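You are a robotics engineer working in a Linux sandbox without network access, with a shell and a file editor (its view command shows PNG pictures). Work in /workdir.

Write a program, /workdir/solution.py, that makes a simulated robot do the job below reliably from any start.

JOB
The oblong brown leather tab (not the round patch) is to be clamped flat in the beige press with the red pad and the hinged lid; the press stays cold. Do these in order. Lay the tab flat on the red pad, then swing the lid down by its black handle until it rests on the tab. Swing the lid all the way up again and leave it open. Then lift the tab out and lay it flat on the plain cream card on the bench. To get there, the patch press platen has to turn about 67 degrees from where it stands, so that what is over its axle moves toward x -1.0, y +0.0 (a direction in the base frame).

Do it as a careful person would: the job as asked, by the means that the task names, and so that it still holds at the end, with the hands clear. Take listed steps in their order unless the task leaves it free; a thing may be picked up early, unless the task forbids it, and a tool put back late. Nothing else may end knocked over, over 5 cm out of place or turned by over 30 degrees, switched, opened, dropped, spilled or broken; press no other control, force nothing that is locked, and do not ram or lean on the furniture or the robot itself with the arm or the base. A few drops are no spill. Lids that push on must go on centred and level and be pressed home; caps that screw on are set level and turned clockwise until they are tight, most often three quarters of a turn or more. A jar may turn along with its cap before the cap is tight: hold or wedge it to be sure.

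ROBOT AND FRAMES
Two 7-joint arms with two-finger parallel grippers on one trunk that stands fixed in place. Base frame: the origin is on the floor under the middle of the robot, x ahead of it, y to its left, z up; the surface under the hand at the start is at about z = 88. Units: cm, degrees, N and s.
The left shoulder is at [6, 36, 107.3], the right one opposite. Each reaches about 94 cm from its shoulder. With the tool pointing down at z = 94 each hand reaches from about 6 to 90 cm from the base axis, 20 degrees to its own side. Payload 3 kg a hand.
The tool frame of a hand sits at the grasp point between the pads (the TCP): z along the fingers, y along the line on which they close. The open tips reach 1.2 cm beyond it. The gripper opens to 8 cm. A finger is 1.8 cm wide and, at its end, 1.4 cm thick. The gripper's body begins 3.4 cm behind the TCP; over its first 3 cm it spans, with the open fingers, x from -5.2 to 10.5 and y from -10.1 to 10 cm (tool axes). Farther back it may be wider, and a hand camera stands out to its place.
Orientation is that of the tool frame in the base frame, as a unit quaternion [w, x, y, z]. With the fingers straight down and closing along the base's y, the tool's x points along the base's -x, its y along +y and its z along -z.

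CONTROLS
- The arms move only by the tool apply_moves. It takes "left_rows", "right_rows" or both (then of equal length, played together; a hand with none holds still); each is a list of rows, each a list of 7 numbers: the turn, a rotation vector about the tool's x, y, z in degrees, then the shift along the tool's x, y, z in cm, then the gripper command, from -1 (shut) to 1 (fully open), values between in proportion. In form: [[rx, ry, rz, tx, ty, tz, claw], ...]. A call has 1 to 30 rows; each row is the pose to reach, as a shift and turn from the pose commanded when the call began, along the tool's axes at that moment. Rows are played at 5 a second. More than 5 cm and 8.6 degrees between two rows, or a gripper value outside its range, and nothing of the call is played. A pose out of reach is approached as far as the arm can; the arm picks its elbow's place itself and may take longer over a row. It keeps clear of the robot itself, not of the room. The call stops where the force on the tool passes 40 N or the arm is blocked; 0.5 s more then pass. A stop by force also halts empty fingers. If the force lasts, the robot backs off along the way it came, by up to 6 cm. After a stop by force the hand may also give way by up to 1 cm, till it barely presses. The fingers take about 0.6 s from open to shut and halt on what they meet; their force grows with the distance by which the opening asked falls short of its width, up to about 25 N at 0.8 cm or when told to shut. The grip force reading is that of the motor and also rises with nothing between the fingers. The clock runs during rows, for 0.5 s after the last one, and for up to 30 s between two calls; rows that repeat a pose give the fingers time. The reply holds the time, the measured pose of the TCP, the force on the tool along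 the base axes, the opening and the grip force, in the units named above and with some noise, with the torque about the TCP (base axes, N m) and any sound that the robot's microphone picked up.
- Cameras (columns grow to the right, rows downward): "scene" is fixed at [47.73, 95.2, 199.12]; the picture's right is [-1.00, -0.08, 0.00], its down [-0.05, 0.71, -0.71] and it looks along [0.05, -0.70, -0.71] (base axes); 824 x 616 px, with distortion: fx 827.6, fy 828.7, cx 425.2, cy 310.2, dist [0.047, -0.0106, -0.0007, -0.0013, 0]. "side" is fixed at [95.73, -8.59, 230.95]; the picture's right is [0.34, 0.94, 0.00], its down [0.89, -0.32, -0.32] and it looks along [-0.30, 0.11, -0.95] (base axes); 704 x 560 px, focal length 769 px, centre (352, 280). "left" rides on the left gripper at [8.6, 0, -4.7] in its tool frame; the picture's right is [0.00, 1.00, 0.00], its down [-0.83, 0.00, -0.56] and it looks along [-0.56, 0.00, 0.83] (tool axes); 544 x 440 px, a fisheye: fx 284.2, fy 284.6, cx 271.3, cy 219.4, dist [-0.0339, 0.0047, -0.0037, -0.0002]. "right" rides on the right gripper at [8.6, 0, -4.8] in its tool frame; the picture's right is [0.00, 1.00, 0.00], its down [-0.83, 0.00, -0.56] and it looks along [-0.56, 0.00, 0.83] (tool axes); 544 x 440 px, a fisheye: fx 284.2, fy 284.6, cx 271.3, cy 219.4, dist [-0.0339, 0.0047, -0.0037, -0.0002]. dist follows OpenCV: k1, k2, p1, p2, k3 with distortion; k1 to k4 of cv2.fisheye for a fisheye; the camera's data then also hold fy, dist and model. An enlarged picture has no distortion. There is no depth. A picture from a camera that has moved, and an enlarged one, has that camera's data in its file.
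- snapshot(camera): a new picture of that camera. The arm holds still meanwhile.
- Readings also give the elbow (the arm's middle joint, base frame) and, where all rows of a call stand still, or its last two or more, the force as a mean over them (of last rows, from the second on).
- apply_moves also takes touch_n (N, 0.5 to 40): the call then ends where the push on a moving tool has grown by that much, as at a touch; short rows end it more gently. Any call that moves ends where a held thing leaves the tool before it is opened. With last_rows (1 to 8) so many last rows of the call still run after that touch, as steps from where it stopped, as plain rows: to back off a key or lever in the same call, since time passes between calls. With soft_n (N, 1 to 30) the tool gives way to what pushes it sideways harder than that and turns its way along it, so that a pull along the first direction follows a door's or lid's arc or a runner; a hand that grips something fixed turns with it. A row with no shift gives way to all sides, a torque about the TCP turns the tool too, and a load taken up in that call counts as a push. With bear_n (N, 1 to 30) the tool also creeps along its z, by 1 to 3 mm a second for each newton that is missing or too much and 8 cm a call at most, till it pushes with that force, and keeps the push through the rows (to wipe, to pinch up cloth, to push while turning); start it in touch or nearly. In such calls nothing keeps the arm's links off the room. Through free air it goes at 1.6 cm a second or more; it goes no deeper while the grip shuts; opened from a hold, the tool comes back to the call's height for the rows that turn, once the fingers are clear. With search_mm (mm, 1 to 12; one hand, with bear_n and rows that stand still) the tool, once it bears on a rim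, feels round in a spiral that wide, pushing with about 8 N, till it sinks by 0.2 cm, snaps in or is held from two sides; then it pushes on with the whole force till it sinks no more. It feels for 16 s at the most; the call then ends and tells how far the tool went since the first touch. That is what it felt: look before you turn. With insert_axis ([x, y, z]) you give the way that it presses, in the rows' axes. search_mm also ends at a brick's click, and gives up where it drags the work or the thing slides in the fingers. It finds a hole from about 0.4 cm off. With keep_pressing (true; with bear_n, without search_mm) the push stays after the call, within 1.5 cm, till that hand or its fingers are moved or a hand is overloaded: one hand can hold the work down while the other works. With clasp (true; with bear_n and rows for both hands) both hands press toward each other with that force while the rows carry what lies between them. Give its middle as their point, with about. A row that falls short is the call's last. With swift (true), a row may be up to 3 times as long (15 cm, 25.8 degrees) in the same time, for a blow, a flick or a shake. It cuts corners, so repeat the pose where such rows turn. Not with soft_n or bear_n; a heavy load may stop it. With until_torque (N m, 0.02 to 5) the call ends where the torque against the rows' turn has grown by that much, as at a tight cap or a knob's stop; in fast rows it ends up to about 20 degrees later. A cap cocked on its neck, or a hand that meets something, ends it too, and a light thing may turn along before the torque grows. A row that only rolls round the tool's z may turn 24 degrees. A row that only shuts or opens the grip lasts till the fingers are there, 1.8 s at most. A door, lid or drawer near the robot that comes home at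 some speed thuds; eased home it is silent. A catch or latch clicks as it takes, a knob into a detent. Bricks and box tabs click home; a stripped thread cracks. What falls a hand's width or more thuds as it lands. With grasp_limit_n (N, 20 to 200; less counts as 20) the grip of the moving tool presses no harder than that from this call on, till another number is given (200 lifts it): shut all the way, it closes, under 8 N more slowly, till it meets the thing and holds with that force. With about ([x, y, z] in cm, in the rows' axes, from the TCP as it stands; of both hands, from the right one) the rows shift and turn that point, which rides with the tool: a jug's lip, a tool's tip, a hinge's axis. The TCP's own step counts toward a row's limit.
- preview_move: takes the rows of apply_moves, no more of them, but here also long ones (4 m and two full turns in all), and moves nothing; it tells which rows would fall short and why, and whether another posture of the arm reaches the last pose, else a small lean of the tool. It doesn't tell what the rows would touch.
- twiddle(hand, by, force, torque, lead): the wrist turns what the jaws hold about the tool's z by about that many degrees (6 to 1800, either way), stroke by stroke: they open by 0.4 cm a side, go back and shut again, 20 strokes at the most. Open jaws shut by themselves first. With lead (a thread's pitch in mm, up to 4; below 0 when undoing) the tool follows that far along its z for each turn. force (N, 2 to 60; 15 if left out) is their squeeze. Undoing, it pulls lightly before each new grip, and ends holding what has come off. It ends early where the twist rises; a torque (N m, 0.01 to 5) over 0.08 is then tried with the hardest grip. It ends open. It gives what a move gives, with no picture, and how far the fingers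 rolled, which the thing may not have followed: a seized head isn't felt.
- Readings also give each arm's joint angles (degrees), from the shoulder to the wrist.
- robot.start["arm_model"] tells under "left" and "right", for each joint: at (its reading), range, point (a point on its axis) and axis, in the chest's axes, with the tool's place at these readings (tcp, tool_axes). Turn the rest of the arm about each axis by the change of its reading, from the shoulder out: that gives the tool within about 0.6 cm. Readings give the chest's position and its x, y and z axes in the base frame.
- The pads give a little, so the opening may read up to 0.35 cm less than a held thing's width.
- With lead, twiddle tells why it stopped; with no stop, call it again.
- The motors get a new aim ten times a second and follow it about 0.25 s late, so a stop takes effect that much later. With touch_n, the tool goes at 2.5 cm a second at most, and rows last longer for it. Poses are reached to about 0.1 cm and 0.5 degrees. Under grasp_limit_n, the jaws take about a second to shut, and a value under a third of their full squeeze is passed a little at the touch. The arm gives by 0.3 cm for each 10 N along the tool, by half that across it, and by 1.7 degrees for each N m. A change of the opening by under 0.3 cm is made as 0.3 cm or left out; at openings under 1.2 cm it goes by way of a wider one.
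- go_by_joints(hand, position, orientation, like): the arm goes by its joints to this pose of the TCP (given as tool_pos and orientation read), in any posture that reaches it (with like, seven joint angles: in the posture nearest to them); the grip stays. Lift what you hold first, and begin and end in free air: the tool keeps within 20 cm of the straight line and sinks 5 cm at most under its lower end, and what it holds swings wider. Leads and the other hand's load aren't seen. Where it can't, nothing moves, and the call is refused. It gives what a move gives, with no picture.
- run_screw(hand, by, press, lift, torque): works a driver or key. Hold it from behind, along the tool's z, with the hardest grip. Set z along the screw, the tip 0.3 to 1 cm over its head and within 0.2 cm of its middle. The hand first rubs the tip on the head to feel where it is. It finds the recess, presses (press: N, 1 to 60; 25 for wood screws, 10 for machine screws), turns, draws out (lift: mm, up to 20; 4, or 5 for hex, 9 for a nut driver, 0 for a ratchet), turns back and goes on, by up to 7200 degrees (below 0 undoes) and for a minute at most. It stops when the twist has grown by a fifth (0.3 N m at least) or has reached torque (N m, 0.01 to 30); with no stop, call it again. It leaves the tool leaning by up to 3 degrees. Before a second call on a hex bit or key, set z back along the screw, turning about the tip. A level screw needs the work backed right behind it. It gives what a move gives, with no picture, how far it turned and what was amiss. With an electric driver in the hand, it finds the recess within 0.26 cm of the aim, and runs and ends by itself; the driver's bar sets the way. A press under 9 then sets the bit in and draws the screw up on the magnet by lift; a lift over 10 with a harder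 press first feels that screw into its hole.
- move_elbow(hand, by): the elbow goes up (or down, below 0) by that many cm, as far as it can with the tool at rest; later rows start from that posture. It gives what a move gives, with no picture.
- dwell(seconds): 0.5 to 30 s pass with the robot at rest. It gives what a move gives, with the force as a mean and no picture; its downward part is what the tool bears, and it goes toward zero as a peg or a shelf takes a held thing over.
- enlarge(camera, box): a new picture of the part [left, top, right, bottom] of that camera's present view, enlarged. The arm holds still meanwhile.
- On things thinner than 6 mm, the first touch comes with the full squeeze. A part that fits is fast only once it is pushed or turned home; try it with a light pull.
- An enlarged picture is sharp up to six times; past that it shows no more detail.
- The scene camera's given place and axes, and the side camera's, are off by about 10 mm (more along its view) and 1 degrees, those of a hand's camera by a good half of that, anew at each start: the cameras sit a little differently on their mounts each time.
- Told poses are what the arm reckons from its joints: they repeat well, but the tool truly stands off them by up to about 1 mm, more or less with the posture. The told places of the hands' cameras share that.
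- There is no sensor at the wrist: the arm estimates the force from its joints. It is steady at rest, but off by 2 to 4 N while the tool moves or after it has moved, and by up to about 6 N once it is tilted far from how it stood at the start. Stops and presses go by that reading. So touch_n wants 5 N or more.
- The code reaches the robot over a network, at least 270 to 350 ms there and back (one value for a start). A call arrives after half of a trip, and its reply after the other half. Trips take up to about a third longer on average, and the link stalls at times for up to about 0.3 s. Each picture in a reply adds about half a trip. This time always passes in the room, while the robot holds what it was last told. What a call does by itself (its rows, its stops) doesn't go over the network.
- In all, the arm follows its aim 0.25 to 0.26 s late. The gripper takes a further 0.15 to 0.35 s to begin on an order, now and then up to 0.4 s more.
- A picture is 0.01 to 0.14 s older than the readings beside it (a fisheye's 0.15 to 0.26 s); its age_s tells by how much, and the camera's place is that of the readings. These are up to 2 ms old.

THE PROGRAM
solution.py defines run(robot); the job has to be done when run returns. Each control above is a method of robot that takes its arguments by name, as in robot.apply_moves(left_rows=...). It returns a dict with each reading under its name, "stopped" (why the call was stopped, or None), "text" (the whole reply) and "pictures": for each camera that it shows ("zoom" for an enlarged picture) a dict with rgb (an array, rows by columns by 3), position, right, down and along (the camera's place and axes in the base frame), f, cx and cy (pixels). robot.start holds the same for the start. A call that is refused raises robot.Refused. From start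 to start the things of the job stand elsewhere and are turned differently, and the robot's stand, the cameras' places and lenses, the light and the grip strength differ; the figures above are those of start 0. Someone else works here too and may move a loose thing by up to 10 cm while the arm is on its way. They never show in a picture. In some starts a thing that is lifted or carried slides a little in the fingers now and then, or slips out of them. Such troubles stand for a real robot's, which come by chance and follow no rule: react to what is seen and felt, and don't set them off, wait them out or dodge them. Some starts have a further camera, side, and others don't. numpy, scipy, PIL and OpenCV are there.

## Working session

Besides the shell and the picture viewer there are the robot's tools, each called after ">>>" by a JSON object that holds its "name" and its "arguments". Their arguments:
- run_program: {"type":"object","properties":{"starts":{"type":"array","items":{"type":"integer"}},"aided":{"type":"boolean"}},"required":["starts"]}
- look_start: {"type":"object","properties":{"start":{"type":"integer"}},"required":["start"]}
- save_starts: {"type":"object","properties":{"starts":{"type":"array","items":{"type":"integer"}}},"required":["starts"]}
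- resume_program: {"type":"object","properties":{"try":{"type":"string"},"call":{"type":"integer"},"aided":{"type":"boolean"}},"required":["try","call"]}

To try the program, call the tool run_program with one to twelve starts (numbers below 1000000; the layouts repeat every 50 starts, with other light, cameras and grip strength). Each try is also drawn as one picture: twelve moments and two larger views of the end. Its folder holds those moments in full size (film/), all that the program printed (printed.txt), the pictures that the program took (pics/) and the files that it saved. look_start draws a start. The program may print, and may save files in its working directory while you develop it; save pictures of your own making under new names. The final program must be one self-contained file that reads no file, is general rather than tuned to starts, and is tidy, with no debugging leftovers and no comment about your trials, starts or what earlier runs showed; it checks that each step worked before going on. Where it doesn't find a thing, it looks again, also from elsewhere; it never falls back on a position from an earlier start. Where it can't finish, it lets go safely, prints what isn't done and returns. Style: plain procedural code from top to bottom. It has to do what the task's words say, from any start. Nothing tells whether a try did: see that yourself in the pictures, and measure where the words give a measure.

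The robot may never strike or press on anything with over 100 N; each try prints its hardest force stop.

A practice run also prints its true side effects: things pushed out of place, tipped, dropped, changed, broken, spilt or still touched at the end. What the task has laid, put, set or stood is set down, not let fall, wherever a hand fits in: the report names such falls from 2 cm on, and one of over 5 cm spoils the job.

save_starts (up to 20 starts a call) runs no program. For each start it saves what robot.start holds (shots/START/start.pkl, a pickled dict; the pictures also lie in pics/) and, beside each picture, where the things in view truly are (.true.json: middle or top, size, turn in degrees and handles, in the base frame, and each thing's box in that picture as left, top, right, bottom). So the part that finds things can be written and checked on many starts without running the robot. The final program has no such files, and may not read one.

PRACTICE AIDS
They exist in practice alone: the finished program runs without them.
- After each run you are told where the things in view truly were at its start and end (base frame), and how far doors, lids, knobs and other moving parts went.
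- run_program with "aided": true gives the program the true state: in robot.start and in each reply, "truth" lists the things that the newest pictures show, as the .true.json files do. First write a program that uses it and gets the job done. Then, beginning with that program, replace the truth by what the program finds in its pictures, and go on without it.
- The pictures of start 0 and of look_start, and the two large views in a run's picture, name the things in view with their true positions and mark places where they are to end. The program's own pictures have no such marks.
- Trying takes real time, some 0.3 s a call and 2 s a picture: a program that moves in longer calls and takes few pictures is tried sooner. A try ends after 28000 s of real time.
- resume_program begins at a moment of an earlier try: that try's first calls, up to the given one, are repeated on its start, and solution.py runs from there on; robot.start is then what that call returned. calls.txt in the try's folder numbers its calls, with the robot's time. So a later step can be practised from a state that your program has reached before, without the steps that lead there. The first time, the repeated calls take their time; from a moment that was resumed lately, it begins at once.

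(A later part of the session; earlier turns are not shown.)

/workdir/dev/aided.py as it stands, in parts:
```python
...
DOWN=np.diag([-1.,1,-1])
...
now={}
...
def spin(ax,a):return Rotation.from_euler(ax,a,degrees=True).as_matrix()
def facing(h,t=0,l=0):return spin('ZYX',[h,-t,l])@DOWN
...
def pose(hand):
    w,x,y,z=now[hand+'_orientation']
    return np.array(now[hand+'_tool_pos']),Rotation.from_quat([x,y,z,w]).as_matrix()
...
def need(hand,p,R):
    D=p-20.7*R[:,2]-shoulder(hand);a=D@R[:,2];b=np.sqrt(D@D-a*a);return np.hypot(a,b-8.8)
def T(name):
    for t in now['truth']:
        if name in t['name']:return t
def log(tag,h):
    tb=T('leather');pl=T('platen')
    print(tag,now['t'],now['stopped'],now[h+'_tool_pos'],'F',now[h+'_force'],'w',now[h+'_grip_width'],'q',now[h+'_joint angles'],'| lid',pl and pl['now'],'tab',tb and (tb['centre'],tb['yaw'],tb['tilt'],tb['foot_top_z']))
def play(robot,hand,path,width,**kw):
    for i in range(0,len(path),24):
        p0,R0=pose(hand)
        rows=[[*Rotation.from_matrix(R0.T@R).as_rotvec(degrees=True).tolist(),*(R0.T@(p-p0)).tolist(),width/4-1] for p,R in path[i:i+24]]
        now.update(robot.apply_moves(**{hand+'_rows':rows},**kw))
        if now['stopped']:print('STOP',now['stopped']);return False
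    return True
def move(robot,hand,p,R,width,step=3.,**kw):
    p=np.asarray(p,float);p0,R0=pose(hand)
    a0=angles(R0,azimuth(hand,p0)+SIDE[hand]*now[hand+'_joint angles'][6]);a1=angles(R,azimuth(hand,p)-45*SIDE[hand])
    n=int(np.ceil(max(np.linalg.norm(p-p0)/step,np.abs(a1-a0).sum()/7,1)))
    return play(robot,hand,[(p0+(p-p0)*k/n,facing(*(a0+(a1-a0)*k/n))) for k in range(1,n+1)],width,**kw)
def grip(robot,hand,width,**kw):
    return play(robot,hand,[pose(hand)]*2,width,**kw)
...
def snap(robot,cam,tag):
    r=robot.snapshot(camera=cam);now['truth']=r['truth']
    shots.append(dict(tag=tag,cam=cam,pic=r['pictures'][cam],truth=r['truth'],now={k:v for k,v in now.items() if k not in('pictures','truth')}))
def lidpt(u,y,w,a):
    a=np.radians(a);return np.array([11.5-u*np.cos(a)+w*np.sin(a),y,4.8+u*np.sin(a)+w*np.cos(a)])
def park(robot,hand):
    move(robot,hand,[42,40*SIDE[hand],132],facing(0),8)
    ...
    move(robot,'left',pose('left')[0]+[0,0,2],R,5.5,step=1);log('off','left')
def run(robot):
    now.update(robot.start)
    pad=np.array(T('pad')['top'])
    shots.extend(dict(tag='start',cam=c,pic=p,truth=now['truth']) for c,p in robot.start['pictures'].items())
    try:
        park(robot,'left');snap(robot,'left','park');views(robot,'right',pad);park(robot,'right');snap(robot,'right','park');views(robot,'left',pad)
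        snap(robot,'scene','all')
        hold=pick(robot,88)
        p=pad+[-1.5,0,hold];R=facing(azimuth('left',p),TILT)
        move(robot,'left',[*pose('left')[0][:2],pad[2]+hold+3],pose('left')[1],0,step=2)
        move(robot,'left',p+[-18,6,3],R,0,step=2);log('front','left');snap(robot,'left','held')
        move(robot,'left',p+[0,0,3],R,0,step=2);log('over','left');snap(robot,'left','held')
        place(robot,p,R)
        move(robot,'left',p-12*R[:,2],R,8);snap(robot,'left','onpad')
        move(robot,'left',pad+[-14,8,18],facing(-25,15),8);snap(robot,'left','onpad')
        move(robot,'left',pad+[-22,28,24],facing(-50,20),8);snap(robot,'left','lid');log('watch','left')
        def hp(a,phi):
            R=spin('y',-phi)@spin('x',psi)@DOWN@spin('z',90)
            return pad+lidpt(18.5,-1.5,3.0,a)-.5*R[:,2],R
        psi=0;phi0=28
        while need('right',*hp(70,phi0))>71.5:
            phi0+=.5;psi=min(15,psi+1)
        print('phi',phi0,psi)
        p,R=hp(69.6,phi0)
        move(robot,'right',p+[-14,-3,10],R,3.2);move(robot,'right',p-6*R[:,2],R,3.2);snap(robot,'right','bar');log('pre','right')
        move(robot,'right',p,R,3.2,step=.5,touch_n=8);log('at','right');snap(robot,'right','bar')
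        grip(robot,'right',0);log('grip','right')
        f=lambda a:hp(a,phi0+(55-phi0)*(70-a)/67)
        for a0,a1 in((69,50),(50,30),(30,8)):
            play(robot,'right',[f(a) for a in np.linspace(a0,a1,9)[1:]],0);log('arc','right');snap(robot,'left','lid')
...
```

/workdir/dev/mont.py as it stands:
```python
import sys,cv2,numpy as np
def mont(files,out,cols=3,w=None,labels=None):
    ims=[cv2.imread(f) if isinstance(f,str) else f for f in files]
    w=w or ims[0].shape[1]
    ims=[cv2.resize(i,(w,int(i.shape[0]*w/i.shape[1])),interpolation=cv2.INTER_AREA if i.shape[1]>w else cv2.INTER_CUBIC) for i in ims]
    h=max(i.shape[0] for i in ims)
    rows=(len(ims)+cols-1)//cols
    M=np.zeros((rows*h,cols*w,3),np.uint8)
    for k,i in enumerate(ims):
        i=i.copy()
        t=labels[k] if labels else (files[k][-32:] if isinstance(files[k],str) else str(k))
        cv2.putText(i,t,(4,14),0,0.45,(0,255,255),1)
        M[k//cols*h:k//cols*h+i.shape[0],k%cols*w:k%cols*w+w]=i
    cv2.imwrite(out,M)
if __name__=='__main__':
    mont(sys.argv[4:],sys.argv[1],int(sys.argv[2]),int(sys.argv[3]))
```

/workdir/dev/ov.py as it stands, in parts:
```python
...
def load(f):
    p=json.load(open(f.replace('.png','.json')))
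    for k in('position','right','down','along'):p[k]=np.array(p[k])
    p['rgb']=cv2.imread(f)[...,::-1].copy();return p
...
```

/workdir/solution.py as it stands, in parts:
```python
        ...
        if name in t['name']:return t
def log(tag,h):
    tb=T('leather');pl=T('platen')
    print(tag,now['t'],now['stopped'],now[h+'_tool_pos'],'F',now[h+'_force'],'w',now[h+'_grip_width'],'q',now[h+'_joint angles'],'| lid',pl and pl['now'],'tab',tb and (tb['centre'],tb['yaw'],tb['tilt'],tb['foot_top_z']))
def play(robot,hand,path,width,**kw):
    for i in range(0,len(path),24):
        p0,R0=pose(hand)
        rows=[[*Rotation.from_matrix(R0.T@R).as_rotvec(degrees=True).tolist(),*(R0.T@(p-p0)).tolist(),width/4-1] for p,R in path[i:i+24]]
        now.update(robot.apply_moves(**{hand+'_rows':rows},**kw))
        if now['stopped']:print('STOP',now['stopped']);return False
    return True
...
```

```bash
cd /workdir; cat > dev/ik.py <<'E'
import numpy as np,pickle
from scipy.spatial.transform import Rotation
from scipy.optimize import least_squares
M=pickle.load(open('/workdir/shots/0/start.pkl','rb'))['arm_model']
def fk(hand,q):
    m=M[hand];R=np.eye(3);t=np.zeros(3)
    Rs=Rotation.from_rotvec(np.array(m['axis'])*(np.array(q)-m['at'])[:,None],degrees=True).as_matrix()
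    for Ri,c in zip(Rs,np.array(m['point'])):
        t=t+R@(c-Ri@c);R=R@Ri
    return R@m['tcp']+t+[0,0,107.3],R@np.array(m['tool_axes']).T
def ik(hand,p,R,q0,w3=.01):
    lo,hi=np.array(M[hand]['range']).T
    def f(q):
        pp,RR=fk(hand,q)
        return np.r_[pp-p,Rotation.from_matrix(RR.T@R).as_rotvec(degrees=True)*.3,w3*q[2],w3*.3*q[4]]
    s=least_squares(f,np.clip(q0,lo+1,hi-1),bounds=(lo,hi),xtol=1e-5,ftol=1e-5)
    return s.x,np.linalg.norm(s.fun[:6])
E
cat > /tmp/a.py <<'E'
import sys;sys.path.insert(0,'dev')
from ik import *
from aided import facing,spin,DOWN,lidpt,need
np.set_printoptions(precision=0,suppress=True,linewidth=170)
print(fk('left',[19.5, 51.2, 11.7, 69.4, -13.8, 33.5, 6.5])[0].round(2).tolist())
for d in(32,37,43,52,62,72):
    print('dist',d)
    p=np.array([6+d,36,89.4])
    for rel in(-180,-150,-120,-90,-60,-30,0,30,60,90):
        q,e=ik('left',p,facing(rel,27),[0,10,0,130,0,50,np.clip(rel,-200,110)])
        print('   ',rel,q,round(e,2),round(need('left',p,facing(rel,27))))
print('right closed')
for pad in([77,-18,93.2],[77,-8,93.2],[82,-3,93.2]):
  for phi in(15,25,35,45):
    R=spin('y',-phi)@DOWN@spin('z',-90);p=pad+lidpt(18.5,-1,3,3)
    print(pad,phi,ik('right',p,R,[20,20,0,110,0,30,-80])[0])
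E
python3 /tmp/a.py
```

```text
[80.61, -3.05, 94.41]
dist 32
    -180 [   0.   -5.    0.  152.   -0.   60. -180.] 0.0 34
    -150 [  -5.   -6.   -0.  153.   13.   58. -165.] 0.0 33
    -120 [  -8.  -10.   -0.  158.   27.   52. -149.] 0.0 29
    -90 [  -8.  -15.   -1.  165.   42.   42. -133.] 0.0 25
    -60 [  -1.  -20.   -2.  172.   59.   27. -117.] 0.0 20
    -30 [  11.  -19.   -1.  173.   87.    9. -106.] 0.01 16
    0 [   9.  -12.  -25.  163. -135.   -3.  119.] 0.09 15
    30 [-11. -19.   1. 173. -87.   9. 106.] 0.01 16
    60 [  1. -20.   2. 172. -59.  27. 117.] 0.0 20
    90 [-30. -21.  44. 167. -21.  35. 119.] 0.06 25
dist 37
    -180 [   0.    3.   -0.  142.   -0.   62. -180.] 0.0 39
    -150 [  -5.    1.    0.  144.   13.   60. -164.] 0.0 38
    -120 [  -8.   -2.   -0.  150.   27.   53. -148.] 0.0 34
    -90 [  -7.   -7.   -1.  157.   42.   42. -132.] 0.0 29
    -60 [  -1.  -11.   -1.  163.   60.   27. -117.] 0.0 25
    -30 [   9.  -10.   -1.  164.   86.   10. -106.] 0.01 21
    0 [-38.  -9.  28. 174. -34. -15.  26.] 0.15 20
    30 [ -9. -10.   1. 164. -86.  10. 106.] 0.01 21
    60 [  1. -11.   1. 163. -60.  27. 117.] 0.0 25
    90 [-51. -15.  61. 159. -24.  35. 119.] 0.09 29
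dist 43
    -180 [   0.   11.   -0.  130.   -0.   66. -180.] 0.0 45
    -150 [  -4.   10.    0.  133.   13.   63. -163.] 0.0 44
    -120 [  -7.    6.    0.  139.   26.   55. -146.] 0.0 40
    -90 [  -7.    2.    0.  146.   41.   43. -130.] 0.0 35
    -60 [  -2.   -2.   -0.  153.   58.   28. -115.] 0.0 30
    -30 [   6.   -2.   -0.  155.   80.   11. -101.] 0.01 27
    0 [  0.  -0.   0. 166.   0. -12.  -0.] 0.0 26
    30 [ -7.  -2.   0. 155. -80.  11. 101.] 0.01 27
    60 [  2.  -2.   0. 153. -59.  28. 115.] 0.0 30
    90 [ 90.  12. -82. 148. -25.  37. 119.] 0.1 35
dist 52
    -180 [   0.   24.   -0.  110.   -0.   73. -180.] 0.0 54
    -150 [  -4.   22.    0.  113.   12.   69. -161.] 0.0 52
    -120 [  -7.   19.    1.  121.   25.   60. -142.] 0.0 49
    -90 [  -7.   14.    1.  130.   38.   47. -125.] 0.0 44
    -60 [  -4.   10.    1.  137.   53.   30. -108.] 0.0 39
    -30 [  3.   9.   1. 141.  66.  12. -89.] 0.01 36
    0 [  0.  10.  -0. 150.   0.  -7.  -0.] 0.0 35
    30 [ -3.   9.  -1. 141. -66.  12.  89.] 0.01 36
    60 [  4.  10.  -1. 137. -53.  30. 108.] 0.0 39
    90 [ 35.  15. -29. 130. -29.  43. 119.] 0.06 44
dist 62
    -180 [   0.   41.    0.   82.    0.   84. -180.] 0.0 64
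    -150 [  -4.   39.    1.   86.   12.   80. -158.] 0.0 62
    -120 [  -7.   33.    1.   97.   23.   68. -138.] 0.0 59
    -90 [  -7.   27.    2.  108.   34.   52. -119.] 0.0 54
    -60 [ -5.  23.   2. 118.  44.  34. -99.] 0.0 49
    -30 [ -1.  21.   3. 124.  48.  15. -73.] 0.01 46
    0 [  0.  21.  -0. 130.  -0.   1.   0.] 0.0 45
    30 [  1.  21.  -3. 124. -48.  15.  73.] 0.01 46
    60 [  5.  23.  -2. 118. -44.  34.  99.] 0.0 49
    90 [  7.  27.  -2. 108. -34.  52. 119.] 0.0 54
dist 72
    -180 [  -0.   72.    0.   27.   -0.  106. -180.] 1.08 74
    -150 [  -4.   72.    2.   27.   10.  105. -153.] 0.26 72
    -120 [  -7.   54.    1.   61.   21.   82. -132.] 0.0 69
    -90 [  -7.   44.    2.   81.   29.   62. -111.] 0.0 64
    -60 [ -6.  37.   3.  95.  36.  41. -90.] 0.0 59
    -30 [ -3.  34.   3. 103.  33.  22. -59.] 0.0 56
    0 [ -0.  34.  -0. 108.  -0.  11.  -0.] 0.0 55
    30 [  3.  34.  -3. 103. -33.  22.  59.] 0.0 56
    60 [  6.  37.  -3.  95. -36.  41.  90.] 0.0 59
    90 [  7.  44.  -2.  81. -29.  62. 111.] 0.0 64
right closed
[77, -18, 93.2] 15 [ 16.  16.  -0. 109.  -6.  40. -70.]
[77, -18, 93.2] 25 [ 16.  14.  -1. 117. -14.  26. -63.]
[77, -18, 93.2] 35 [ 15.  13.  -2. 122. -33.  13. -47.]
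[77, -18, 93.2] 45 [ 12.  14.  -2. 119. -73.   7. -10.]
[77, -8, 93.2] 15 [ 24.  22.  -0. 101.  -8.  44. -61.]
[77, -8, 93.2] 25 [ 25.  19.  -1. 108. -19.  31. -52.]
[77, -8, 93.2] 35 [ 24.  18.  -2. 113. -37.  20. -36.]
[77, -8, 93.2] 45 [ 23.  18.  -2. 113. -67.  15.  -8.]
[82, -3, 93.2] 15 [ 26.  34.  -1.  81.  -8.  52. -60.]
[82, -3, 93.2] 25 [ 27.  30.  -1.  90. -17.  38. -52.]
[82, -3, 93.2] 35 [ 27.  29.  -2.  97. -32.  26. -39.]
[82, -3, 93.2] 45 [ 27.  28.  -3.  99. -56.  19. -17.]
```

```bash
cd /workdir; python3 - <<'E'
s=open('dev/aided.py').read()
s=s[:s.index('def run(robot)')]
s+='''
def run(robot):
    now.update(robot.start)
    park(robot,'right')
    for up,tilt in((-.03,27),(.05,27),(-.03,20),(-.03,0)):
        print('=== up',up,tilt)
        tb=T('leather');p=np.array([*tb['centre'][:2],89.4]);yaw=(tb['yaw']+150)%180-150;R=facing(yaw,tilt)
        move(robot,'left',p+[0,0,6],R,6.5);move(robot,'left',p+[0,0,.6],R,6.5)
        move(robot,'left',p-[0,0,.6],R,6.5,step=.05,touch_n=5);log('touch','left')
        move(robot,'left',pose('left')[0]+[0,0,up],R,6.5);log('up','left')
        grip(robot,'left',0);log('grip','left');print(now['left_gripper_force'])
        q=pose('left')[0]
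        move(robot,'left',q+[0,0,2],R,0,step=1);log('lift','left');snap(robot,'left','held')
        for k in range(4):
            ok=play(robot,'left',[(q+[3*np.sin(a),3*np.cos(a)-3,3+np.sin(2*a)],R) for a in np.linspace(0,4*np.pi,24)],0)
            now.update(robot.dwell(seconds=5));log('shake','left')
            if not ok:break
        snap(robot,'left','held')
        if now['left_grip_width']>3:
            move(robot,'left',q+[0,0,.5],R,0,step=1);move(robot,'left',q,R,0,step=.1);log('down','left')
        grip(robot,'left',6.5);move(robot,'left',q+[0,0,8],R,6.5);snap(robot,'left','x')
'''
open('solution.py','w').write(s)
E
```

```text
(no output)
```

>>> {"name": "run_program", "arguments": {"starts": [0], "aided": true}}

```text
start 0: the program ran to its end; ended at 197 s after 70 calls; force stops 0; side effects: none; picture: runs/008_start0/film.png
truly, at the start (base frame, cm): leather tab middle [44.0, 1.7, 88.2], turned 35.0 degrees; patch press pad top [82.0, -2.9, 93.2], turned -90.0 degrees; patch press platen middle [86.9, -2.9, 107.8], turned to 69.6 degrees (shut 0.0, open 70.0); laundry card middle [45.2, 25.5, 88.0], turned 60.0 degrees
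truly, at the end (base frame, cm): leather tab middle [41.7, -9.3, 88.2], turned 33.0 degrees; patch press pad top [82.0, -2.9, 93.2], turned -90.0 degrees; patch press platen middle [86.9, -2.9, 107.8], turned to 69.6 degrees (shut 0.0, open 70.0); laundry card middle [45.2, 25.5, 88.0], turned 60.0 degrees; iron-on patch middle [55.0, -20.0, 88.1], turned 90.0 degrees; patch press heat dial middle [70.5, -8.9, 93.6], turned to 0.0 degrees (shut 0.0, open 180.0); kitchen scale tare button middle [68.1, -32.5, 89.9], slid to -0.0 (shut 0.0, open 0.2); kitchen scale middle [76.7, -27.0, 88.9], turned -90.0 degrees; patch press middle [82.0, -2.9, 92.5], turned -90.0 degrees
truly, parts that move: patch press platen turns from 0 (shut) to 70 (open) degrees: 69.6 at the start, 69.6 to 69.6 on the way, 69.6 at the end; patch press heat dial turns from 0 (shut) to 180 (open) degrees: 0 at the start, 0 to 0 on the way, 0 at the end; kitchen scale tare button slides from 0 (shut) to 2 (open) mm: -0 at the start, -0 to -0 on the way, -0 at the end
 -122.6] | lid 69.6 tab ([41.2, -3.1, 88.2], 34.0, 0, [88.0, 88.5])
grip 118.2 None [41.26, -3.13, 89.39] F [0.5, 0.4, 2.0] w 3.89 q [40.1, 14.3, 3.6, 128.3, 26.9, 44.7, -122.7] | lid 69.6 tab ([41.3, -3.2, 88.3], 34.0, 0, [88.0, 88.5])
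24.8
lift 119.3 None [41.18, -3.1, 91.35] F [-0.6, 1.4, -1.8] w 3.89 q [39.8, 12.1, 3.5, 127.9, 26.2, 47.6, -121.6] | lid 69.6 tab ([41.2, -3.2, 90.2], 34.0, 0, [89.9, 90.5])
STOP stopped in row 20 (left hand): the held thing left the tool; the commanded pose is now the measured one
shake 130.2 None [39.8, -8.7, 93.04] F [-0.4, 0.2, 0.2] w 0.0 q [41.0, 14.8, 7.5, 121.6, 23.9, 49.3, -114.4] | lid 69.6 tab ([42.0, -9.0, 88.2], 34.0, 0, [88.0, 88.5])
=== up -0.03 0
STOP stopped in row 24 (left hand): the force on the tool changed by as much as was asked; the commanded pose now lies on the row's line, as far along as the tool got
touch 142.6 stopped in row 24 (left hand): the force on the tool changed by as much as was asked; the commanded pose now lies on the row's line, as far along as the tool got [42.0, -9.01, 89.1] F [-0.3, 0.4, 0.9] w 6.49 q [45.1, 19.5, 6.3, 121.4, -3.1, 39.4, -92.8] | lid 69.6 tab ([42.0, -9.0, 88.2], 34.0, 0, [88.0, 88.5])
up 143.6 None [41.99, -9.01, 89.11] F [-0.1, 0.7, 0.8] w 6.49 q [45.1, 19.5, 6.3, 121.5, -3.1, 39.3, -92.8] | lid 69.6 tab ([42.0, -9.0, 88.2], 34.0, 0, [88.0, 88.5])
grip 145.7 None [41.99, -9.01, 89.11] F [0.0, 0.7, -0.2] w 3.89 q [45.1, 19.5, 6.3, 121.5, -3.1, 39.4, -92.3] | lid 69.6 tab ([42.1, -9.1, 88.3], 34.0, 0, [88.0, 88.5])
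25.3
lift 146.9 None [41.96, -9.04, 91.05] F [-0.6, 0.5, -1.2] w 3.89 q [44.8, 17.3, 6.7, 121.3, -2.8, 41.7, -93.0] | lid 69.6 tab ([42.0, -9.1, 90.2], 33.0, 0, [89.9, 90.4])
shake 158.7 None [42.01, -8.98, 92.13] F [-0.8, -0.2, -0.5] w 3.89 q [44.7, 16.1, 6.8, 121.2, -3.2, 42.7, -92.2] | lid 69.6 tab ([42.1, -9.0, 91.3], 34.0, 0, [91.0, 91.6])
shake 170.1 None [41.98, -8.96, 92.08] F [-0.5, 0.1, 0.5] w 3.89 q [44.5, 16.0, 7.0, 121.5, -2.8, 42.4, -93.0] | lid 69.6 tab ([42.0, -9.0, 91.2], 33.0, 0, [91.0, 91.5])
shake 181.4 None [41.97, -9.0, 92.16] F [-0.4, -0.1, -0.9] w 3.89 q [44.7, 16.2, 6.8, 121.0, -2.6, 43.1, -92.6] | lid 69.6 tab ([42.0, -9.1, 91.0], 34.0, 0, [90.7, 91.3])
STOP stopped in row 24 (left hand): the held thing left the tool; the commanded pose is now the measured one
shake 192.8 None [41.99, -9.02, 92.06] F [-1.0, -1.3, -0.4] w 0.0 q [44.5, 16.2, 7.0, 121.3, -2.8, 42.4, -92.9] | lid 69.6 tab ([41.7, -9.3, 88.2], 33.0, 0, [88.0, 88.5])
```

```bash
cd /workdir; D=$(ls -d runs/* | tail -1); cat $D/printed.txt | sed 's/stopped in row[^[]*//; s/ q \[[^]]*\]//' | cut -c1-200; python3 dev/mont.py /tmp/m1.png 4 480 $(ls $D/pics/*left.png | tail -n +2)
```

```text
=== up -0.03 27
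STOP 
touch 13.5 [44.04, 1.66, 89.42] F [-0.3, -0.1, 1.0] w 6.51 | lid 69.6 tab ([44.0, 1.7, 88.2], 35.0, 0, [88.0, 88.5])
up 14.5 None [44.04, 1.66, 89.43] F [-0.2, 0.0, 0.9] w 6.51 | lid 69.6 tab ([44.0, 1.7, 88.2], 35.0, 0, [88.0, 88.5])
grip 16.6 None [43.94, 1.67, 89.43] F [-0.1, 0.2, 0.7] w 3.89 | lid 69.6 tab ([44.0, 1.6, 88.3], 35.0, 0, [88.0, 88.5])
24.5
lift 17.8 None [43.96, 1.65, 91.35] F [0.4, 0.1, -1.9] w 3.89 | lid 69.6 tab ([44.1, 1.6, 90.2], 35.0, 0, [89.9, 90.4])
shake 29.6 None [43.96, 1.7, 92.45] F [-0.8, -0.1, -0.4] w 3.89 | lid 69.6 tab ([44.1, 1.7, 91.3], 34.0, 1, [91.0, 91.6])
STOP 
shake 40.4 None [41.2, -0.44, 91.87] F [-0.2, -0.6, 0.6] w 0.0 | lid 69.6 tab ([41.2, -3.0, 88.2], 34.0, 0, [88.0, 88.5])
=== up 0.05 27
STOP 
touch 51.0 [41.21, -2.99, 89.41] F [-0.2, -0.6, 1.6] w 6.46 | lid 69.6 tab ([41.2, -3.0, 88.2], 34.0, 0, [88.0, 88.5])
up 52.0 None [41.2, -2.99, 89.46] F [-0.2, -1.0, 0.9] w 6.46 | lid 69.6 tab ([41.2, -3.0, 88.2], 34.0, 0, [88.0, 88.5])
grip 53.8 None [41.21, -2.99, 89.46] F [-0.5, -0.8, 1.2] w 3.89 | lid 69.6 tab ([41.2, -3.1, 88.3], 34.0, 0, [88.0, 88.5])
24.9
lift 55.0 None [41.2, -2.97, 91.46] F [-0.7, -0.3, -1.8] w 3.89 | lid 69.6 tab ([41.2, -3.0, 90.3], 35.0, 1, [90.0, 90.5])
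shake 66.8 None [41.22, -2.98, 92.46] F [0.2, 0.0, -0.6] w 3.89 | lid 69.6 tab ([41.2, -3.0, 91.3], 34.0, 0, [91.0, 91.5])
shake 78.2 None [41.18, -3.03, 92.4] F [-1.7, -1.6, -1.0] w 3.89 | lid 69.6 tab ([41.2, -3.1, 91.0], 34.0, 0, [90.7, 91.3])
shake 89.5 None [41.24, -2.93, 92.54] F [-1.2, -0.9, -0.9] w 3.89 | lid 69.6 tab ([41.2, -3.0, 91.1], 34.0, 0, [90.8, 91.4])
shake 100.9 None [41.15, -2.97, 92.44] F [-0.4, -0.5, 0.6] w 3.89 | lid 69.6 tab ([41.2, -3.1, 91.0], 34.0, 0, [90.8, 91.3])
down 104.7 None [41.24, -2.99, 89.67] F [0.3, -1.4, 4.6] w 3.89 | lid 69.6 tab ([41.2, -3.1, 88.3], 34.0, 0, [88.0, 88.5])
=== up -0.03 20
STOP 
touch 115.1 [41.23, -3.12, 89.36] F [0.4, 0.3, 1.2] w 6.49 | lid 69.6 tab ([41.2, -3.1, 88.2], 34.0, 0, [88.0, 88.5])
up 116.1 None [41.21, -3.12, 89.41] F [-0.6, 0.0, 2.0] w 6.49 | lid 69.6 tab ([41.2, -3.1, 88.2], 34.0, 0, [88.0, 88.5])
grip 118.2 None [41.26, -3.13, 89.39] F [0.5, 0.4, 2.0] w 3.89 | lid 69.6 tab ([41.3, -3.2, 88.3], 34.0, 0, [88.0, 88.5])
24.8
lift 119.3 None [41.18, -3.1, 91.35] F [-0.6, 1.4, -1.8] w 3.89 | lid 69.6 tab ([41.2, -3.2, 90.2], 34.0, 0, [89.9, 90.5])
STOP 
shake 130.2 None [39.8, -8.7, 93.04] F [-0.4, 0.2, 0.2] w 0.0 | lid 69.6 tab ([42.0, -9.0, 88.2], 34.0, 0, [88.0, 88.5])
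=== up -0.03 0
STOP 
touch 142.6 [42.0, -9.01, 89.1] F [-0.3, 0.4, 0.9] w 6.49 | lid 69.6 tab ([42.0, -9.0, 88.2], 34.0, 0, [88.0, 88.5])
up 143.6 None [41.99, -9.01, 89.11] F [-0.1, 0.7, 0.8] w 6.49 | lid 69.6 tab ([42.0, -9.0, 88.2], 34.0, 0, [88.0, 88.5])
grip 145.7 None [41.99, -9.01, 89.11] F [0.0, 0.7, -0.2] w 3.89 | lid 69.6 tab ([42.1, -9.1, 88.3], 34.0, 0, [88.0, 88.5])
25.3
lift 146.9 None [41.96, -9.04, 91.05] F [-0.6, 0.5, -1.2] w 3.89 | lid 69.6 tab ([42.0, -9.1, 90.2], 33.0, 0, [89.9, 90.4])
shake 158.7 None [42.01, -8.98, 92.13] F [-0.8, -0.2, -0.5] w 3.89 | lid 69.6 tab ([42.1, -9.0, 91.3], 34.0, 0, [91.0, 91.6])
shake 170.1 None [41.98, -8.96, 92.08] F [-0.5, 0.1, 0.5] w 3.89 | lid 69.6 tab ([42.0, -9.0, 91.2], 33.0, 0, [91.0, 91.5])
shake 181.4 None [41.97, -9.0, 92.16] F [-0.4, -0.1, -0.9] w 3.89 | lid 69.6 tab ([42.0, -9.1, 91.0], 34.0, 0, [90.7, 91.3])
STOP 
shake 192.8 None [41.99, -9.02, 92.06] F [-1.0, -1.3, -0.4] w 0.0 | lid 69.6 tab ([41.7, -9.3, 88.2], 33.0, 0, [88.0, 88.5])
```

```bash
cd /workdir; python3 - <<'E'
s=open('solution.py').read()
s=s.replace("((-.03,27),(.05,27),(-.03,20),(-.03,0))","((-.03,27),(-.03,27))").replace("now.update(robot.dwell(seconds=5));log('shake','left')","print('rel',round(now['left_tool_pos'][2]-T('leather')['centre'][2],2),T('leather')['tilt'],now['left_grip_width'],now['t'],ok)").replace("range(4)","range(6)")
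s=s.replace("def log(tag,h):","def log(tag,h):\n    return").replace("print('STOP',now['stopped'])","print('STOP',now['stopped'][:60])")
open('solution.py','w').write(s)
E
```

```text
(no output)
```

>>> {"name": "run_program", "arguments": {"starts": [1,2,5,6], "aided": true}}

```text
start 1: the program ran to its end; ended at 72 s after 30 calls; force stops 0; side effects: none; picture: runs/009_start1/film.png
truly, at the start (base frame, cm): leather tab middle [46.5, 20.7, 88.2], turned -71.0 degrees; patch press pad top [77.0, -2.9, 93.2], turned -90.0 degrees; patch press platen middle [81.9, -2.9, 107.8], turned to 69.6 degrees (shut 0.0, open 70.0); laundry card middle [47.8, 0.1, 88.0], turned -94.0 degrees
truly, at the end (base frame, cm): leather tab middle [42.7, 16.2, 88.2], turned -71.0 degrees; patch press pad top [77.0, -2.9, 93.2], turned -90.0 degrees; patch press platen middle [81.9, -2.9, 107.8], turned to 69.6 degrees (shut 0.0, open 70.0); laundry card middle [47.8, 0.1, 88.0], turned -94.0 degrees; patch press heat dial middle [65.5, -8.9, 93.6], turned to 0.0 degrees (shut 0.0, open 180.0); patch press middle [77.0, -2.9, 92.5], turned -90.0 degrees; iron-on patch middle [50.0, -20.0, 88.1], turned 90.0 degrees; laundry stamp middle [78.7, 48.0, 91.1], turned -90.0 degrees; battery tester test button middle [66.9, 59.0, 90.3], slid to -0.0 (shut 0.0, open 0.3)
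truly, parts that move: patch press platen turns from 0 (shut) to 70 (open) degrees: 69.6 at the start, 69.6 to 69.6 on the way, 69.6 at the end; patch press heat dial turns from 0 (shut) to 180 (open) degrees: 0 at the start, 0 to 0 on the way, 0 at the end; battery tester test button slides from 0 (shut) to 3 (open) mm: -0 at the start, -0 to -0 on the way, -0 at the end; eyelet press lever turns from 0 (shut) to 28 (open) degrees: -0 at the start, -0 to -0 on the way, -0 at the end
=== up -0.03 27
STOP stopped in row 11 (left hand): the force on the tool changed
23.0
STOP stopped in row 24 (left hand): the held thing left the tool;
rel 4.33 0 0.0 21.7 False
=== up -0.03 27
STOP stopped in row 12 (left hand): the force on the tool changed
22.8
rel 1.31 0 3.89 41.9 True
rel 1.24 1 3.89 47.6 True
rel 1.24 0 3.89 53.1 True
rel 1.26 1 3.89 58.8 True
rel 1.22 0 3.89 64.3 True
STOP stopped in row 11 (left hand): the held thing left the tool;
rel 3.63 0 2.13 67.1 False

start 2: the program ran to its end; ended at 74 s after 30 calls; force stops 0; side effects: none; picture: runs/009_start2/film.png
truly, at the start (base frame, cm): leather tab middle [46.0, 9.6, 88.2], turned -125.0 degrees; patch press pad top [77.0, -7.9, 93.2], turned -90.0 degrees; patch press platen middle [81.9, -7.9, 107.8], turned to 69.6 degrees (shut 0.0, open 70.0); laundry card middle [56.3, 30.8, 88.0], turned 163.0 degrees
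truly, at the end (base frame, cm): leather tab middle [50.3, 12.0, 88.2], turned -129.0 degrees; patch press pad top [77.0, -7.9, 93.2], turned -90.0 degrees; patch press platen middle [81.9, -7.9, 107.8], turned to 69.6 degrees (shut 0.0, open 70.0); laundry card middle [56.3, 30.8, 88.0], turned 163.0 degrees; patch press heat dial middle [65.5, -13.9, 93.6], turned to 0.0 degrees (shut 0.0, open 180.0); patch press middle [77.0, -7.9, 92.5], turned -90.0 degrees; eyelet press lever middle [90.5, 17.0, 100.5], turned to -0.0 degrees (shut 0.0, open 28.0); laundry stamp middle [78.7, 43.0, 91.1], turned -90.0 degrees; eyelet press middle [92.2, 17.0, 93.5], turned -90.0 degrees; battery tester test button middle [66.9, 54.0, 90.3], slid to -0.0 (shut 0.0, open 0.3); iron-on patch middle [50.0, -25.0, 88.1], turned 90.0 degrees; battery tester middle [68.7, 56.0, 89.6], turned -90.0 degrees
truly, parts that move: patch press platen turns from 0 (shut) to 70 (open) degrees: 69.6 at the start, 69.6 to 69.6 on the way, 69.6 at the end; patch press heat dial turns from 0 (shut) to 180 (open) degrees: 0 at the start, 0 to 0 on the way, 0 at the end; eyelet press lever turns from 0 (shut) to 28 (open) degrees: -0 at the start, -0 to -0 on the way, -0 at the end; battery tester test button slides from 0 (shut) to 3 (open) mm: -0 at the start, -0 to -0 on the way, -0 at the end
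=== up -0.03 27
STOP stopped in row 14 (left hand): the force on the tool changed
23.3
rel 4.23 0 0.0 22.8 True
rel 4.33 0 0.0 28.4 True
rel 4.38 0 0.0 34.0 True
rel 4.33 0 0.0 39.6 True
rel 4.28 0 0.0 45.3 True
rel 4.28 0 0.0 50.9 True
=== up -0.03 27
STOP stopped in row 14 (left hand): the force on the tool changed
30.8
STOP stopped in row 12 (left hand): the held thing left the tool;
rel 3.36 0 2.07 69.5 False

start 5: the program ran to its end; ended at 111 s after 39 calls; force stops 0; side effects: none; picture: runs/009_start5/film.png
truly, at the start (base frame, cm): leather tab middle [43.9, -5.0, 88.2], turned -71.0 degrees; patch press pad top [77.0, -7.9, 93.2], turned -90.0 degrees; patch press platen middle [81.9, -7.9, 107.8], turned to 69.6 degrees (shut 0.0, open 70.0); laundry card middle [51.0, 28.7, 88.0], turned -101.0 degrees
truly, at the end (base frame, cm): leather tab middle [43.7, -5.0, 88.2], turned -71.0 degrees; patch press pad top [77.0, -7.9, 93.2], turned -90.0 degrees; patch press platen middle [81.9, -7.9, 107.8], turned to 69.6 degrees (shut 0.0, open 70.0); laundry card middle [51.0, 28.7, 88.0], turned -101.0 degrees; iron-on patch middle [50.0, -25.0, 88.1], turned 90.0 degrees; patch press heat dial middle [65.5, -13.9, 93.6], turned to 0.0 degrees (shut 0.0, open 180.0); patch press middle [77.0, -7.9, 92.5], turned -90.0 degrees; kitchen scale tare button middle [63.1, -37.5, 89.9], slid to -0.0 (shut 0.0, open 0.2); kitchen scale middle [71.7, -32.0, 88.9], turned -90.0 degrees
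truly, parts that move: patch press platen turns from 0 (shut) to 70 (open) degrees: 69.6 at the start, 69.6 to 69.6 on the way, 69.6 at the end; patch press heat dial turns from 0 (shut) to 180 (open) degrees: 0 at the start, 0 to 0 on the way, 0 at the end; kitchen scale tare button slides from 0 (shut) to 2 (open) mm: -0 at the start, -0 to -0 on the way, -0 at the end
=== up -0.03 27
STOP stopped in row 16 (left hand): the force on the tool changed
21.8
rel 1.28 0 3.89 22.7 True
rel 1.29 0 3.89 28.3 True
rel 1.27 0 3.89 34.0 True
rel 1.32 0 3.89 39.7 True
rel 1.28 0 3.89 45.3 True
rel 1.32 0 3.89 51.0 True
=== up -0.03 27
STOP stopped in row 16 (left hand): the force on the tool changed
22.5
rel 1.23 0 3.89 75.2 True
rel 1.28 0 3.89 80.9 True
rel 1.3 0 3.89 86.6 True
rel 1.35 0 3.89 92.2 True
rel 1.28 0 3.89 97.9 True
rel 1.26 0 3.89 103.6 True

start 6: the program ran to its end; ended at 88 s after 33 calls; force stops 0; side effects: none; picture: runs/009_start6/film.png
truly, at the start (base frame, cm): leather tab middle [50.7, -9.3, 88.2], turned -92.0 degrees; patch press pad top [77.0, -7.8, 93.2], turned -90.0 degrees; patch press platen middle [81.9, -7.8, 107.8], turned to 69.6 degrees (shut 0.0, open 70.0); laundry card middle [52.6, 20.5, 88.0], turned 80.0 degrees
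truly, at the end (base frame, cm): leather tab middle [54.2, -13.7, 88.2], turned -93.0 degrees; patch press pad top [77.0, -7.8, 93.2], turned -90.0 degrees; patch press platen middle [81.9, -7.8, 107.8], turned to 69.6 degrees (shut 0.0, open 70.0); laundry card middle [52.6, 20.5, 88.0], turned 80.0 degrees; patch press heat dial middle [65.5, -13.8, 93.6], turned to 0.0 degrees (shut 0.0, open 180.0); iron-on patch middle [50.0, -25.0, 88.1], turned 90.0 degrees; patch press middle [77.0, -7.8, 92.5], turned -90.0 degrees; kitchen scale tare button middle [63.1, -37.5, 89.9], slid to -0.0 (shut 0.0, open 0.2); kitchen scale middle [71.7, -32.0, 88.9], turned -90.0 degrees
truly, parts that move: patch press platen turns from 0 (shut) to 70 (open) degrees: 69.6 at the start, 69.6 to 69.6 on the way, 69.6 at the end; patch press heat dial turns from 0 (shut) to 180 (open) degrees: 0 at the start, 0 to 0 on the way, 0 at the end; kitchen scale tare button slides from 0 (shut) to 2 (open) mm: -0 at the start, -0 to -0 on the way, -0 at the end
=== up -0.03 27
STOP stopped in row 14 (left hand): the force on the tool changed
33.2
rel 1.33 0 3.86 22.2 True
rel 1.22 0 3.86 27.9 True
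rel 1.29 0 3.86 33.5 True
rel 1.56 1 3.86 39.1 True
rel 1.5 1 3.86 44.7 True
STOP stopped in row 15 (left hand): the held thing left the tool;
rel 5.04 0 0.0 48.4 False
=== up -0.03 27
STOP stopped in row 12 (left hand): the force on the tool changed
33.1
rel 1.28 0 3.86 68.6 True
rel 1.27 1 3.86 74.2 True
rel 1.32 1 3.86 79.8 True
STOP stopped in row 18 (left hand): the held thing left the tool;
rel 3.89 0 2.87 84.0 False
```

```bash
cd /workdir; python3 - <<'E'
s=open('dev/aided.py').read()
s=s[:s.index('def run(robot)')]
s=s.replace("print('STOP',now['stopped'])","pass")
s+='''
def run(robot):
    now.update(robot.start)
    park(robot,'right')
    for mode,w,lim in(('still',0,200),('shake',3.85,200),('shake',0,20),('still',0,200),('shake',3.85,200),('shake',0,20)):
        tb=T('leather');p=np.array([*tb['centre'][:2],89.4]);yaw=(tb['yaw']+150)%180-150;R=facing(yaw,27)
        move(robot,'left',p+[0,0,6],R,6.5);move(robot,'left',p+[0,0,.4],R,6.5)
        move(robot,'left',p-[0,0,.6],R,6.5,step=.05,touch_n=5)
        grip(robot,'left',w,grasp_limit_n=lim)
        q=pose('left')[0]
        move(robot,'left',q+[0,0,2],R,w,step=1);t0=now['t']
        out=[mode,w,lim,now['left_gripper_force'],now['left_grip_width'],':']
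        if mode=='still':robot.enlarge(camera='left',box=[150,240,400,440])
        for k in range(7):
            if mode=='shake':play(robot,'left',[(q+[2*np.sin(a),2*np.cos(a)-2,2+.7*np.sin(2*a)],R) for a in np.linspace(0,4*np.pi,24)],w)
            else:now.update(robot.dwell(seconds=5))
            out.append(round(now['left_tool_pos'][2]-T('leather')['centre'][2],2))
            if out[-1]>2.3:break
        print(*out)
        if out[-1]<2.3:
            move(robot,'left',q+[0,0,.5],R,w,step=1);move(robot,'left',q,R,w,step=.1)
        grip(robot,'left',6.5);move(robot,'left',pose('left')[0]+[0,0,5],R,6.5)
'''
open('solution.py','w').write(s)
E
```

```text
(no output)
```

>>> {"name": "run_program", "arguments": {"starts": [1,2,5], "aided": true}}

```text
start 1: the program ran to its end; ended at 257 s after 81 calls; force stops 0; side effects: none; picture: runs/010_start1/film.png
truly, at the start (base frame, cm): leather tab middle [46.5, 20.7, 88.2], turned -71.0 degrees; patch press pad top [77.0, -2.9, 93.2], turned -90.0 degrees; patch press platen middle [81.9, -2.9, 107.8], turned to 69.6 degrees (shut 0.0, open 70.0); laundry card middle [47.8, 0.1, 88.0], turned -94.0 degrees
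truly, at the end (base frame, cm): leather tab middle [45.0, 16.4, 88.2], turned -71.0 degrees; patch press pad top [77.0, -2.9, 93.2], turned -90.0 degrees; patch press platen middle [81.9, -2.9, 107.8], turned to 69.6 degrees (shut 0.0, open 70.0); laundry card middle [47.8, 0.1, 88.0], turned -94.0 degrees; patch press heat dial middle [65.5, -8.9, 93.6], turned to 0.0 degrees (shut 0.0, open 180.0); iron-on patch middle [50.0, -20.0, 88.1], turned 90.0 degrees; patch press middle [77.0, -2.9, 92.5], turned -90.0 degrees
truly, parts that move: patch press platen turns from 0 (shut) to 70 (open) degrees: 69.6 at the start, 69.6 to 69.6 on the way, 69.6 at the end; patch press heat dial turns from 0 (shut) to 180 (open) degrees: 0 at the start, 0 to 0 on the way, 0 at the end; battery tester test button slides from 0 (shut) to 3 (open) mm: -0 at the start, -0 to -0 on the way, -0 at the end; eyelet press lever turns from 0 (shut) to 28 (open) degrees: -0 at the start, -0 to -0 on the way, -0 at the end
still 0 200 22.9 3.89 : 1.23 1.23 1.23 1.23 1.23 1.23 1.23
shake 3.85 200 22.8 3.89 : 1.24 1.24 1.27 1.26 1.27 1.27 3.35
shake 0 20 17.9 3.89 : 1.26 1.26 1.25 1.28 1.25 1.29 3.2
still 0 200 23.4 3.89 : 1.3 1.3 1.3 1.3 1.3 1.3 1.3
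shake 3.85 200 23.1 3.89 : 1.25 1.23 3.02
shake 0 20 18.6 3.89 : 2.69

start 2: the program ran to its end; ended at 230 s after 76 calls; force stops 0; side effects: none; picture: runs/010_start2/film.png
truly, at the start (base frame, cm): leather tab middle [46.0, 9.6, 88.2], turned -125.0 degrees; patch press pad top [77.0, -7.9, 93.2], turned -90.0 degrees; patch press platen middle [81.9, -7.9, 107.8], turned to 69.6 degrees (shut 0.0, open 70.0); laundry card middle [56.3, 30.8, 88.0], turned 163.0 degrees
truly, at the end (base frame, cm): leather tab middle [46.7, -4.3, 88.2], turned -121.0 degrees; patch press pad top [77.0, -7.9, 93.2], turned -90.0 degrees; patch press platen middle [81.9, -7.9, 107.8], turned to 69.6 degrees (shut 0.0, open 70.0); laundry card middle [56.3, 30.8, 88.0], turned 163.0 degrees; patch press heat dial middle [65.5, -13.9, 93.6], turned to 0.0 degrees (shut 0.0, open 180.0); iron-on patch middle [50.0, -25.0, 88.1], turned 90.0 degrees; patch press middle [77.0, -7.9, 92.5], turned -90.0 degrees; kitchen scale tare button middle [63.1, -37.5, 89.9], slid to -0.0 (shut 0.0, open 0.2); kitchen scale middle [71.7, -32.0, 88.9], turned -90.0 degrees
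truly, parts that move: patch press platen turns from 0 (shut) to 70 (open) degrees: 69.6 at the start, 69.6 to 69.6 on the way, 69.6 at the end; patch press heat dial turns from 0 (shut) to 180 (open) degrees: 0 at the start, 0 to 0 on the way, 0 at the end; kitchen scale tare button slides from 0 (shut) to 2 (open) mm: -0 at the start, -0 to -0 on the way, -0 at the end
still 0 200 31.3 3.89 : 1.27 1.27 1.27 1.27 1.27 1.27 1.27
shake 3.85 200 30.7 3.89 : 1.55 1.5 2.63
shake 0 20 17.5 3.89 : 1.31 1.24 2.94
still 0 200 31.3 3.89 : 1.26 1.26 1.26 1.26 1.26 1.26 1.26
shake 3.85 200 18.2 3.89 : 1.28 1.2 3.45
shake 0 20 17.6 3.89 : 1.22 1.28 1.25 3.83

start 5: the program ran to its end; ended at 306 s after 91 calls; force stops 0; side effects: none; picture: runs/010_start5/film.png
truly, at the start (base frame, cm): leather tab middle [43.9, -5.0, 88.2], turned -71.0 degrees; patch press pad top [77.0, -7.9, 93.2], turned -90.0 degrees; patch press platen middle [81.9, -7.9, 107.8], turned to 69.6 degrees (shut 0.0, open 70.0); laundry card middle [51.0, 28.7, 88.0], turned -101.0 degrees
truly, at the end (base frame, cm): leather tab middle [41.8, -8.8, 88.2], turned -74.0 degrees; patch press pad top [77.0, -7.9, 93.2], turned -90.0 degrees; patch press platen middle [81.9, -7.9, 107.8], turned to 69.6 degrees (shut 0.0, open 70.0); laundry card middle [51.0, 28.7, 88.0], turned -101.0 degrees; iron-on patch middle [50.0, -25.0, 88.1], turned 90.0 degrees; patch press heat dial middle [65.5, -13.9, 93.6], turned to 0.0 degrees (shut 0.0, open 180.0); kitchen scale tare button middle [63.1, -37.5, 89.9], slid to -0.0 (shut 0.0, open 0.2); patch press middle [77.0, -7.9, 92.5], turned -90.0 degrees; kitchen scale middle [71.7, -32.0, 88.9], turned -90.0 degrees
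truly, parts that move: patch press platen turns from 0 (shut) to 70 (open) degrees: 69.6 at the start, 69.6 to 69.6 on the way, 69.6 at the end; patch press heat dial turns from 0 (shut) to 180 (open) degrees: 0 at the start, 0 to 0 on the way, 0 at the end; kitchen scale tare button slides from 0 (shut) to 2 (open) mm: -0 at the start, -0 to -0 on the way, -0 at the end
still 0 200 16.9 0.0 : 3.74
shake 3.85 200 2.3 4.0 : 1.31 1.25 1.31 1.27 1.23 1.33 1.34
shake 0 20 21.8 3.89 : 1.26 1.28 1.33 1.31 1.25 1.31 1.34
still 0 200 21.7 3.89 : 1.23 1.33 1.23 1.23 1.33 1.33 1.33
shake 3.85 200 2.1 4.0 : 1.31 1.31 1.26 1.28 1.3 1.27 1.33
shake 0 20 21.5 3.89 : 1.28 1.24 1.26 1.32 1.24 1.32 1.33
```

```bash
cd /workdir; python3 dev/mont.py /tmp/m1.png 2 700 $(ls runs/010_start1/pics/*zoom.png|head -1) $(ls runs/009_start5/pics/*left.png|sed -n 2p)
```

```text
(no output)
```

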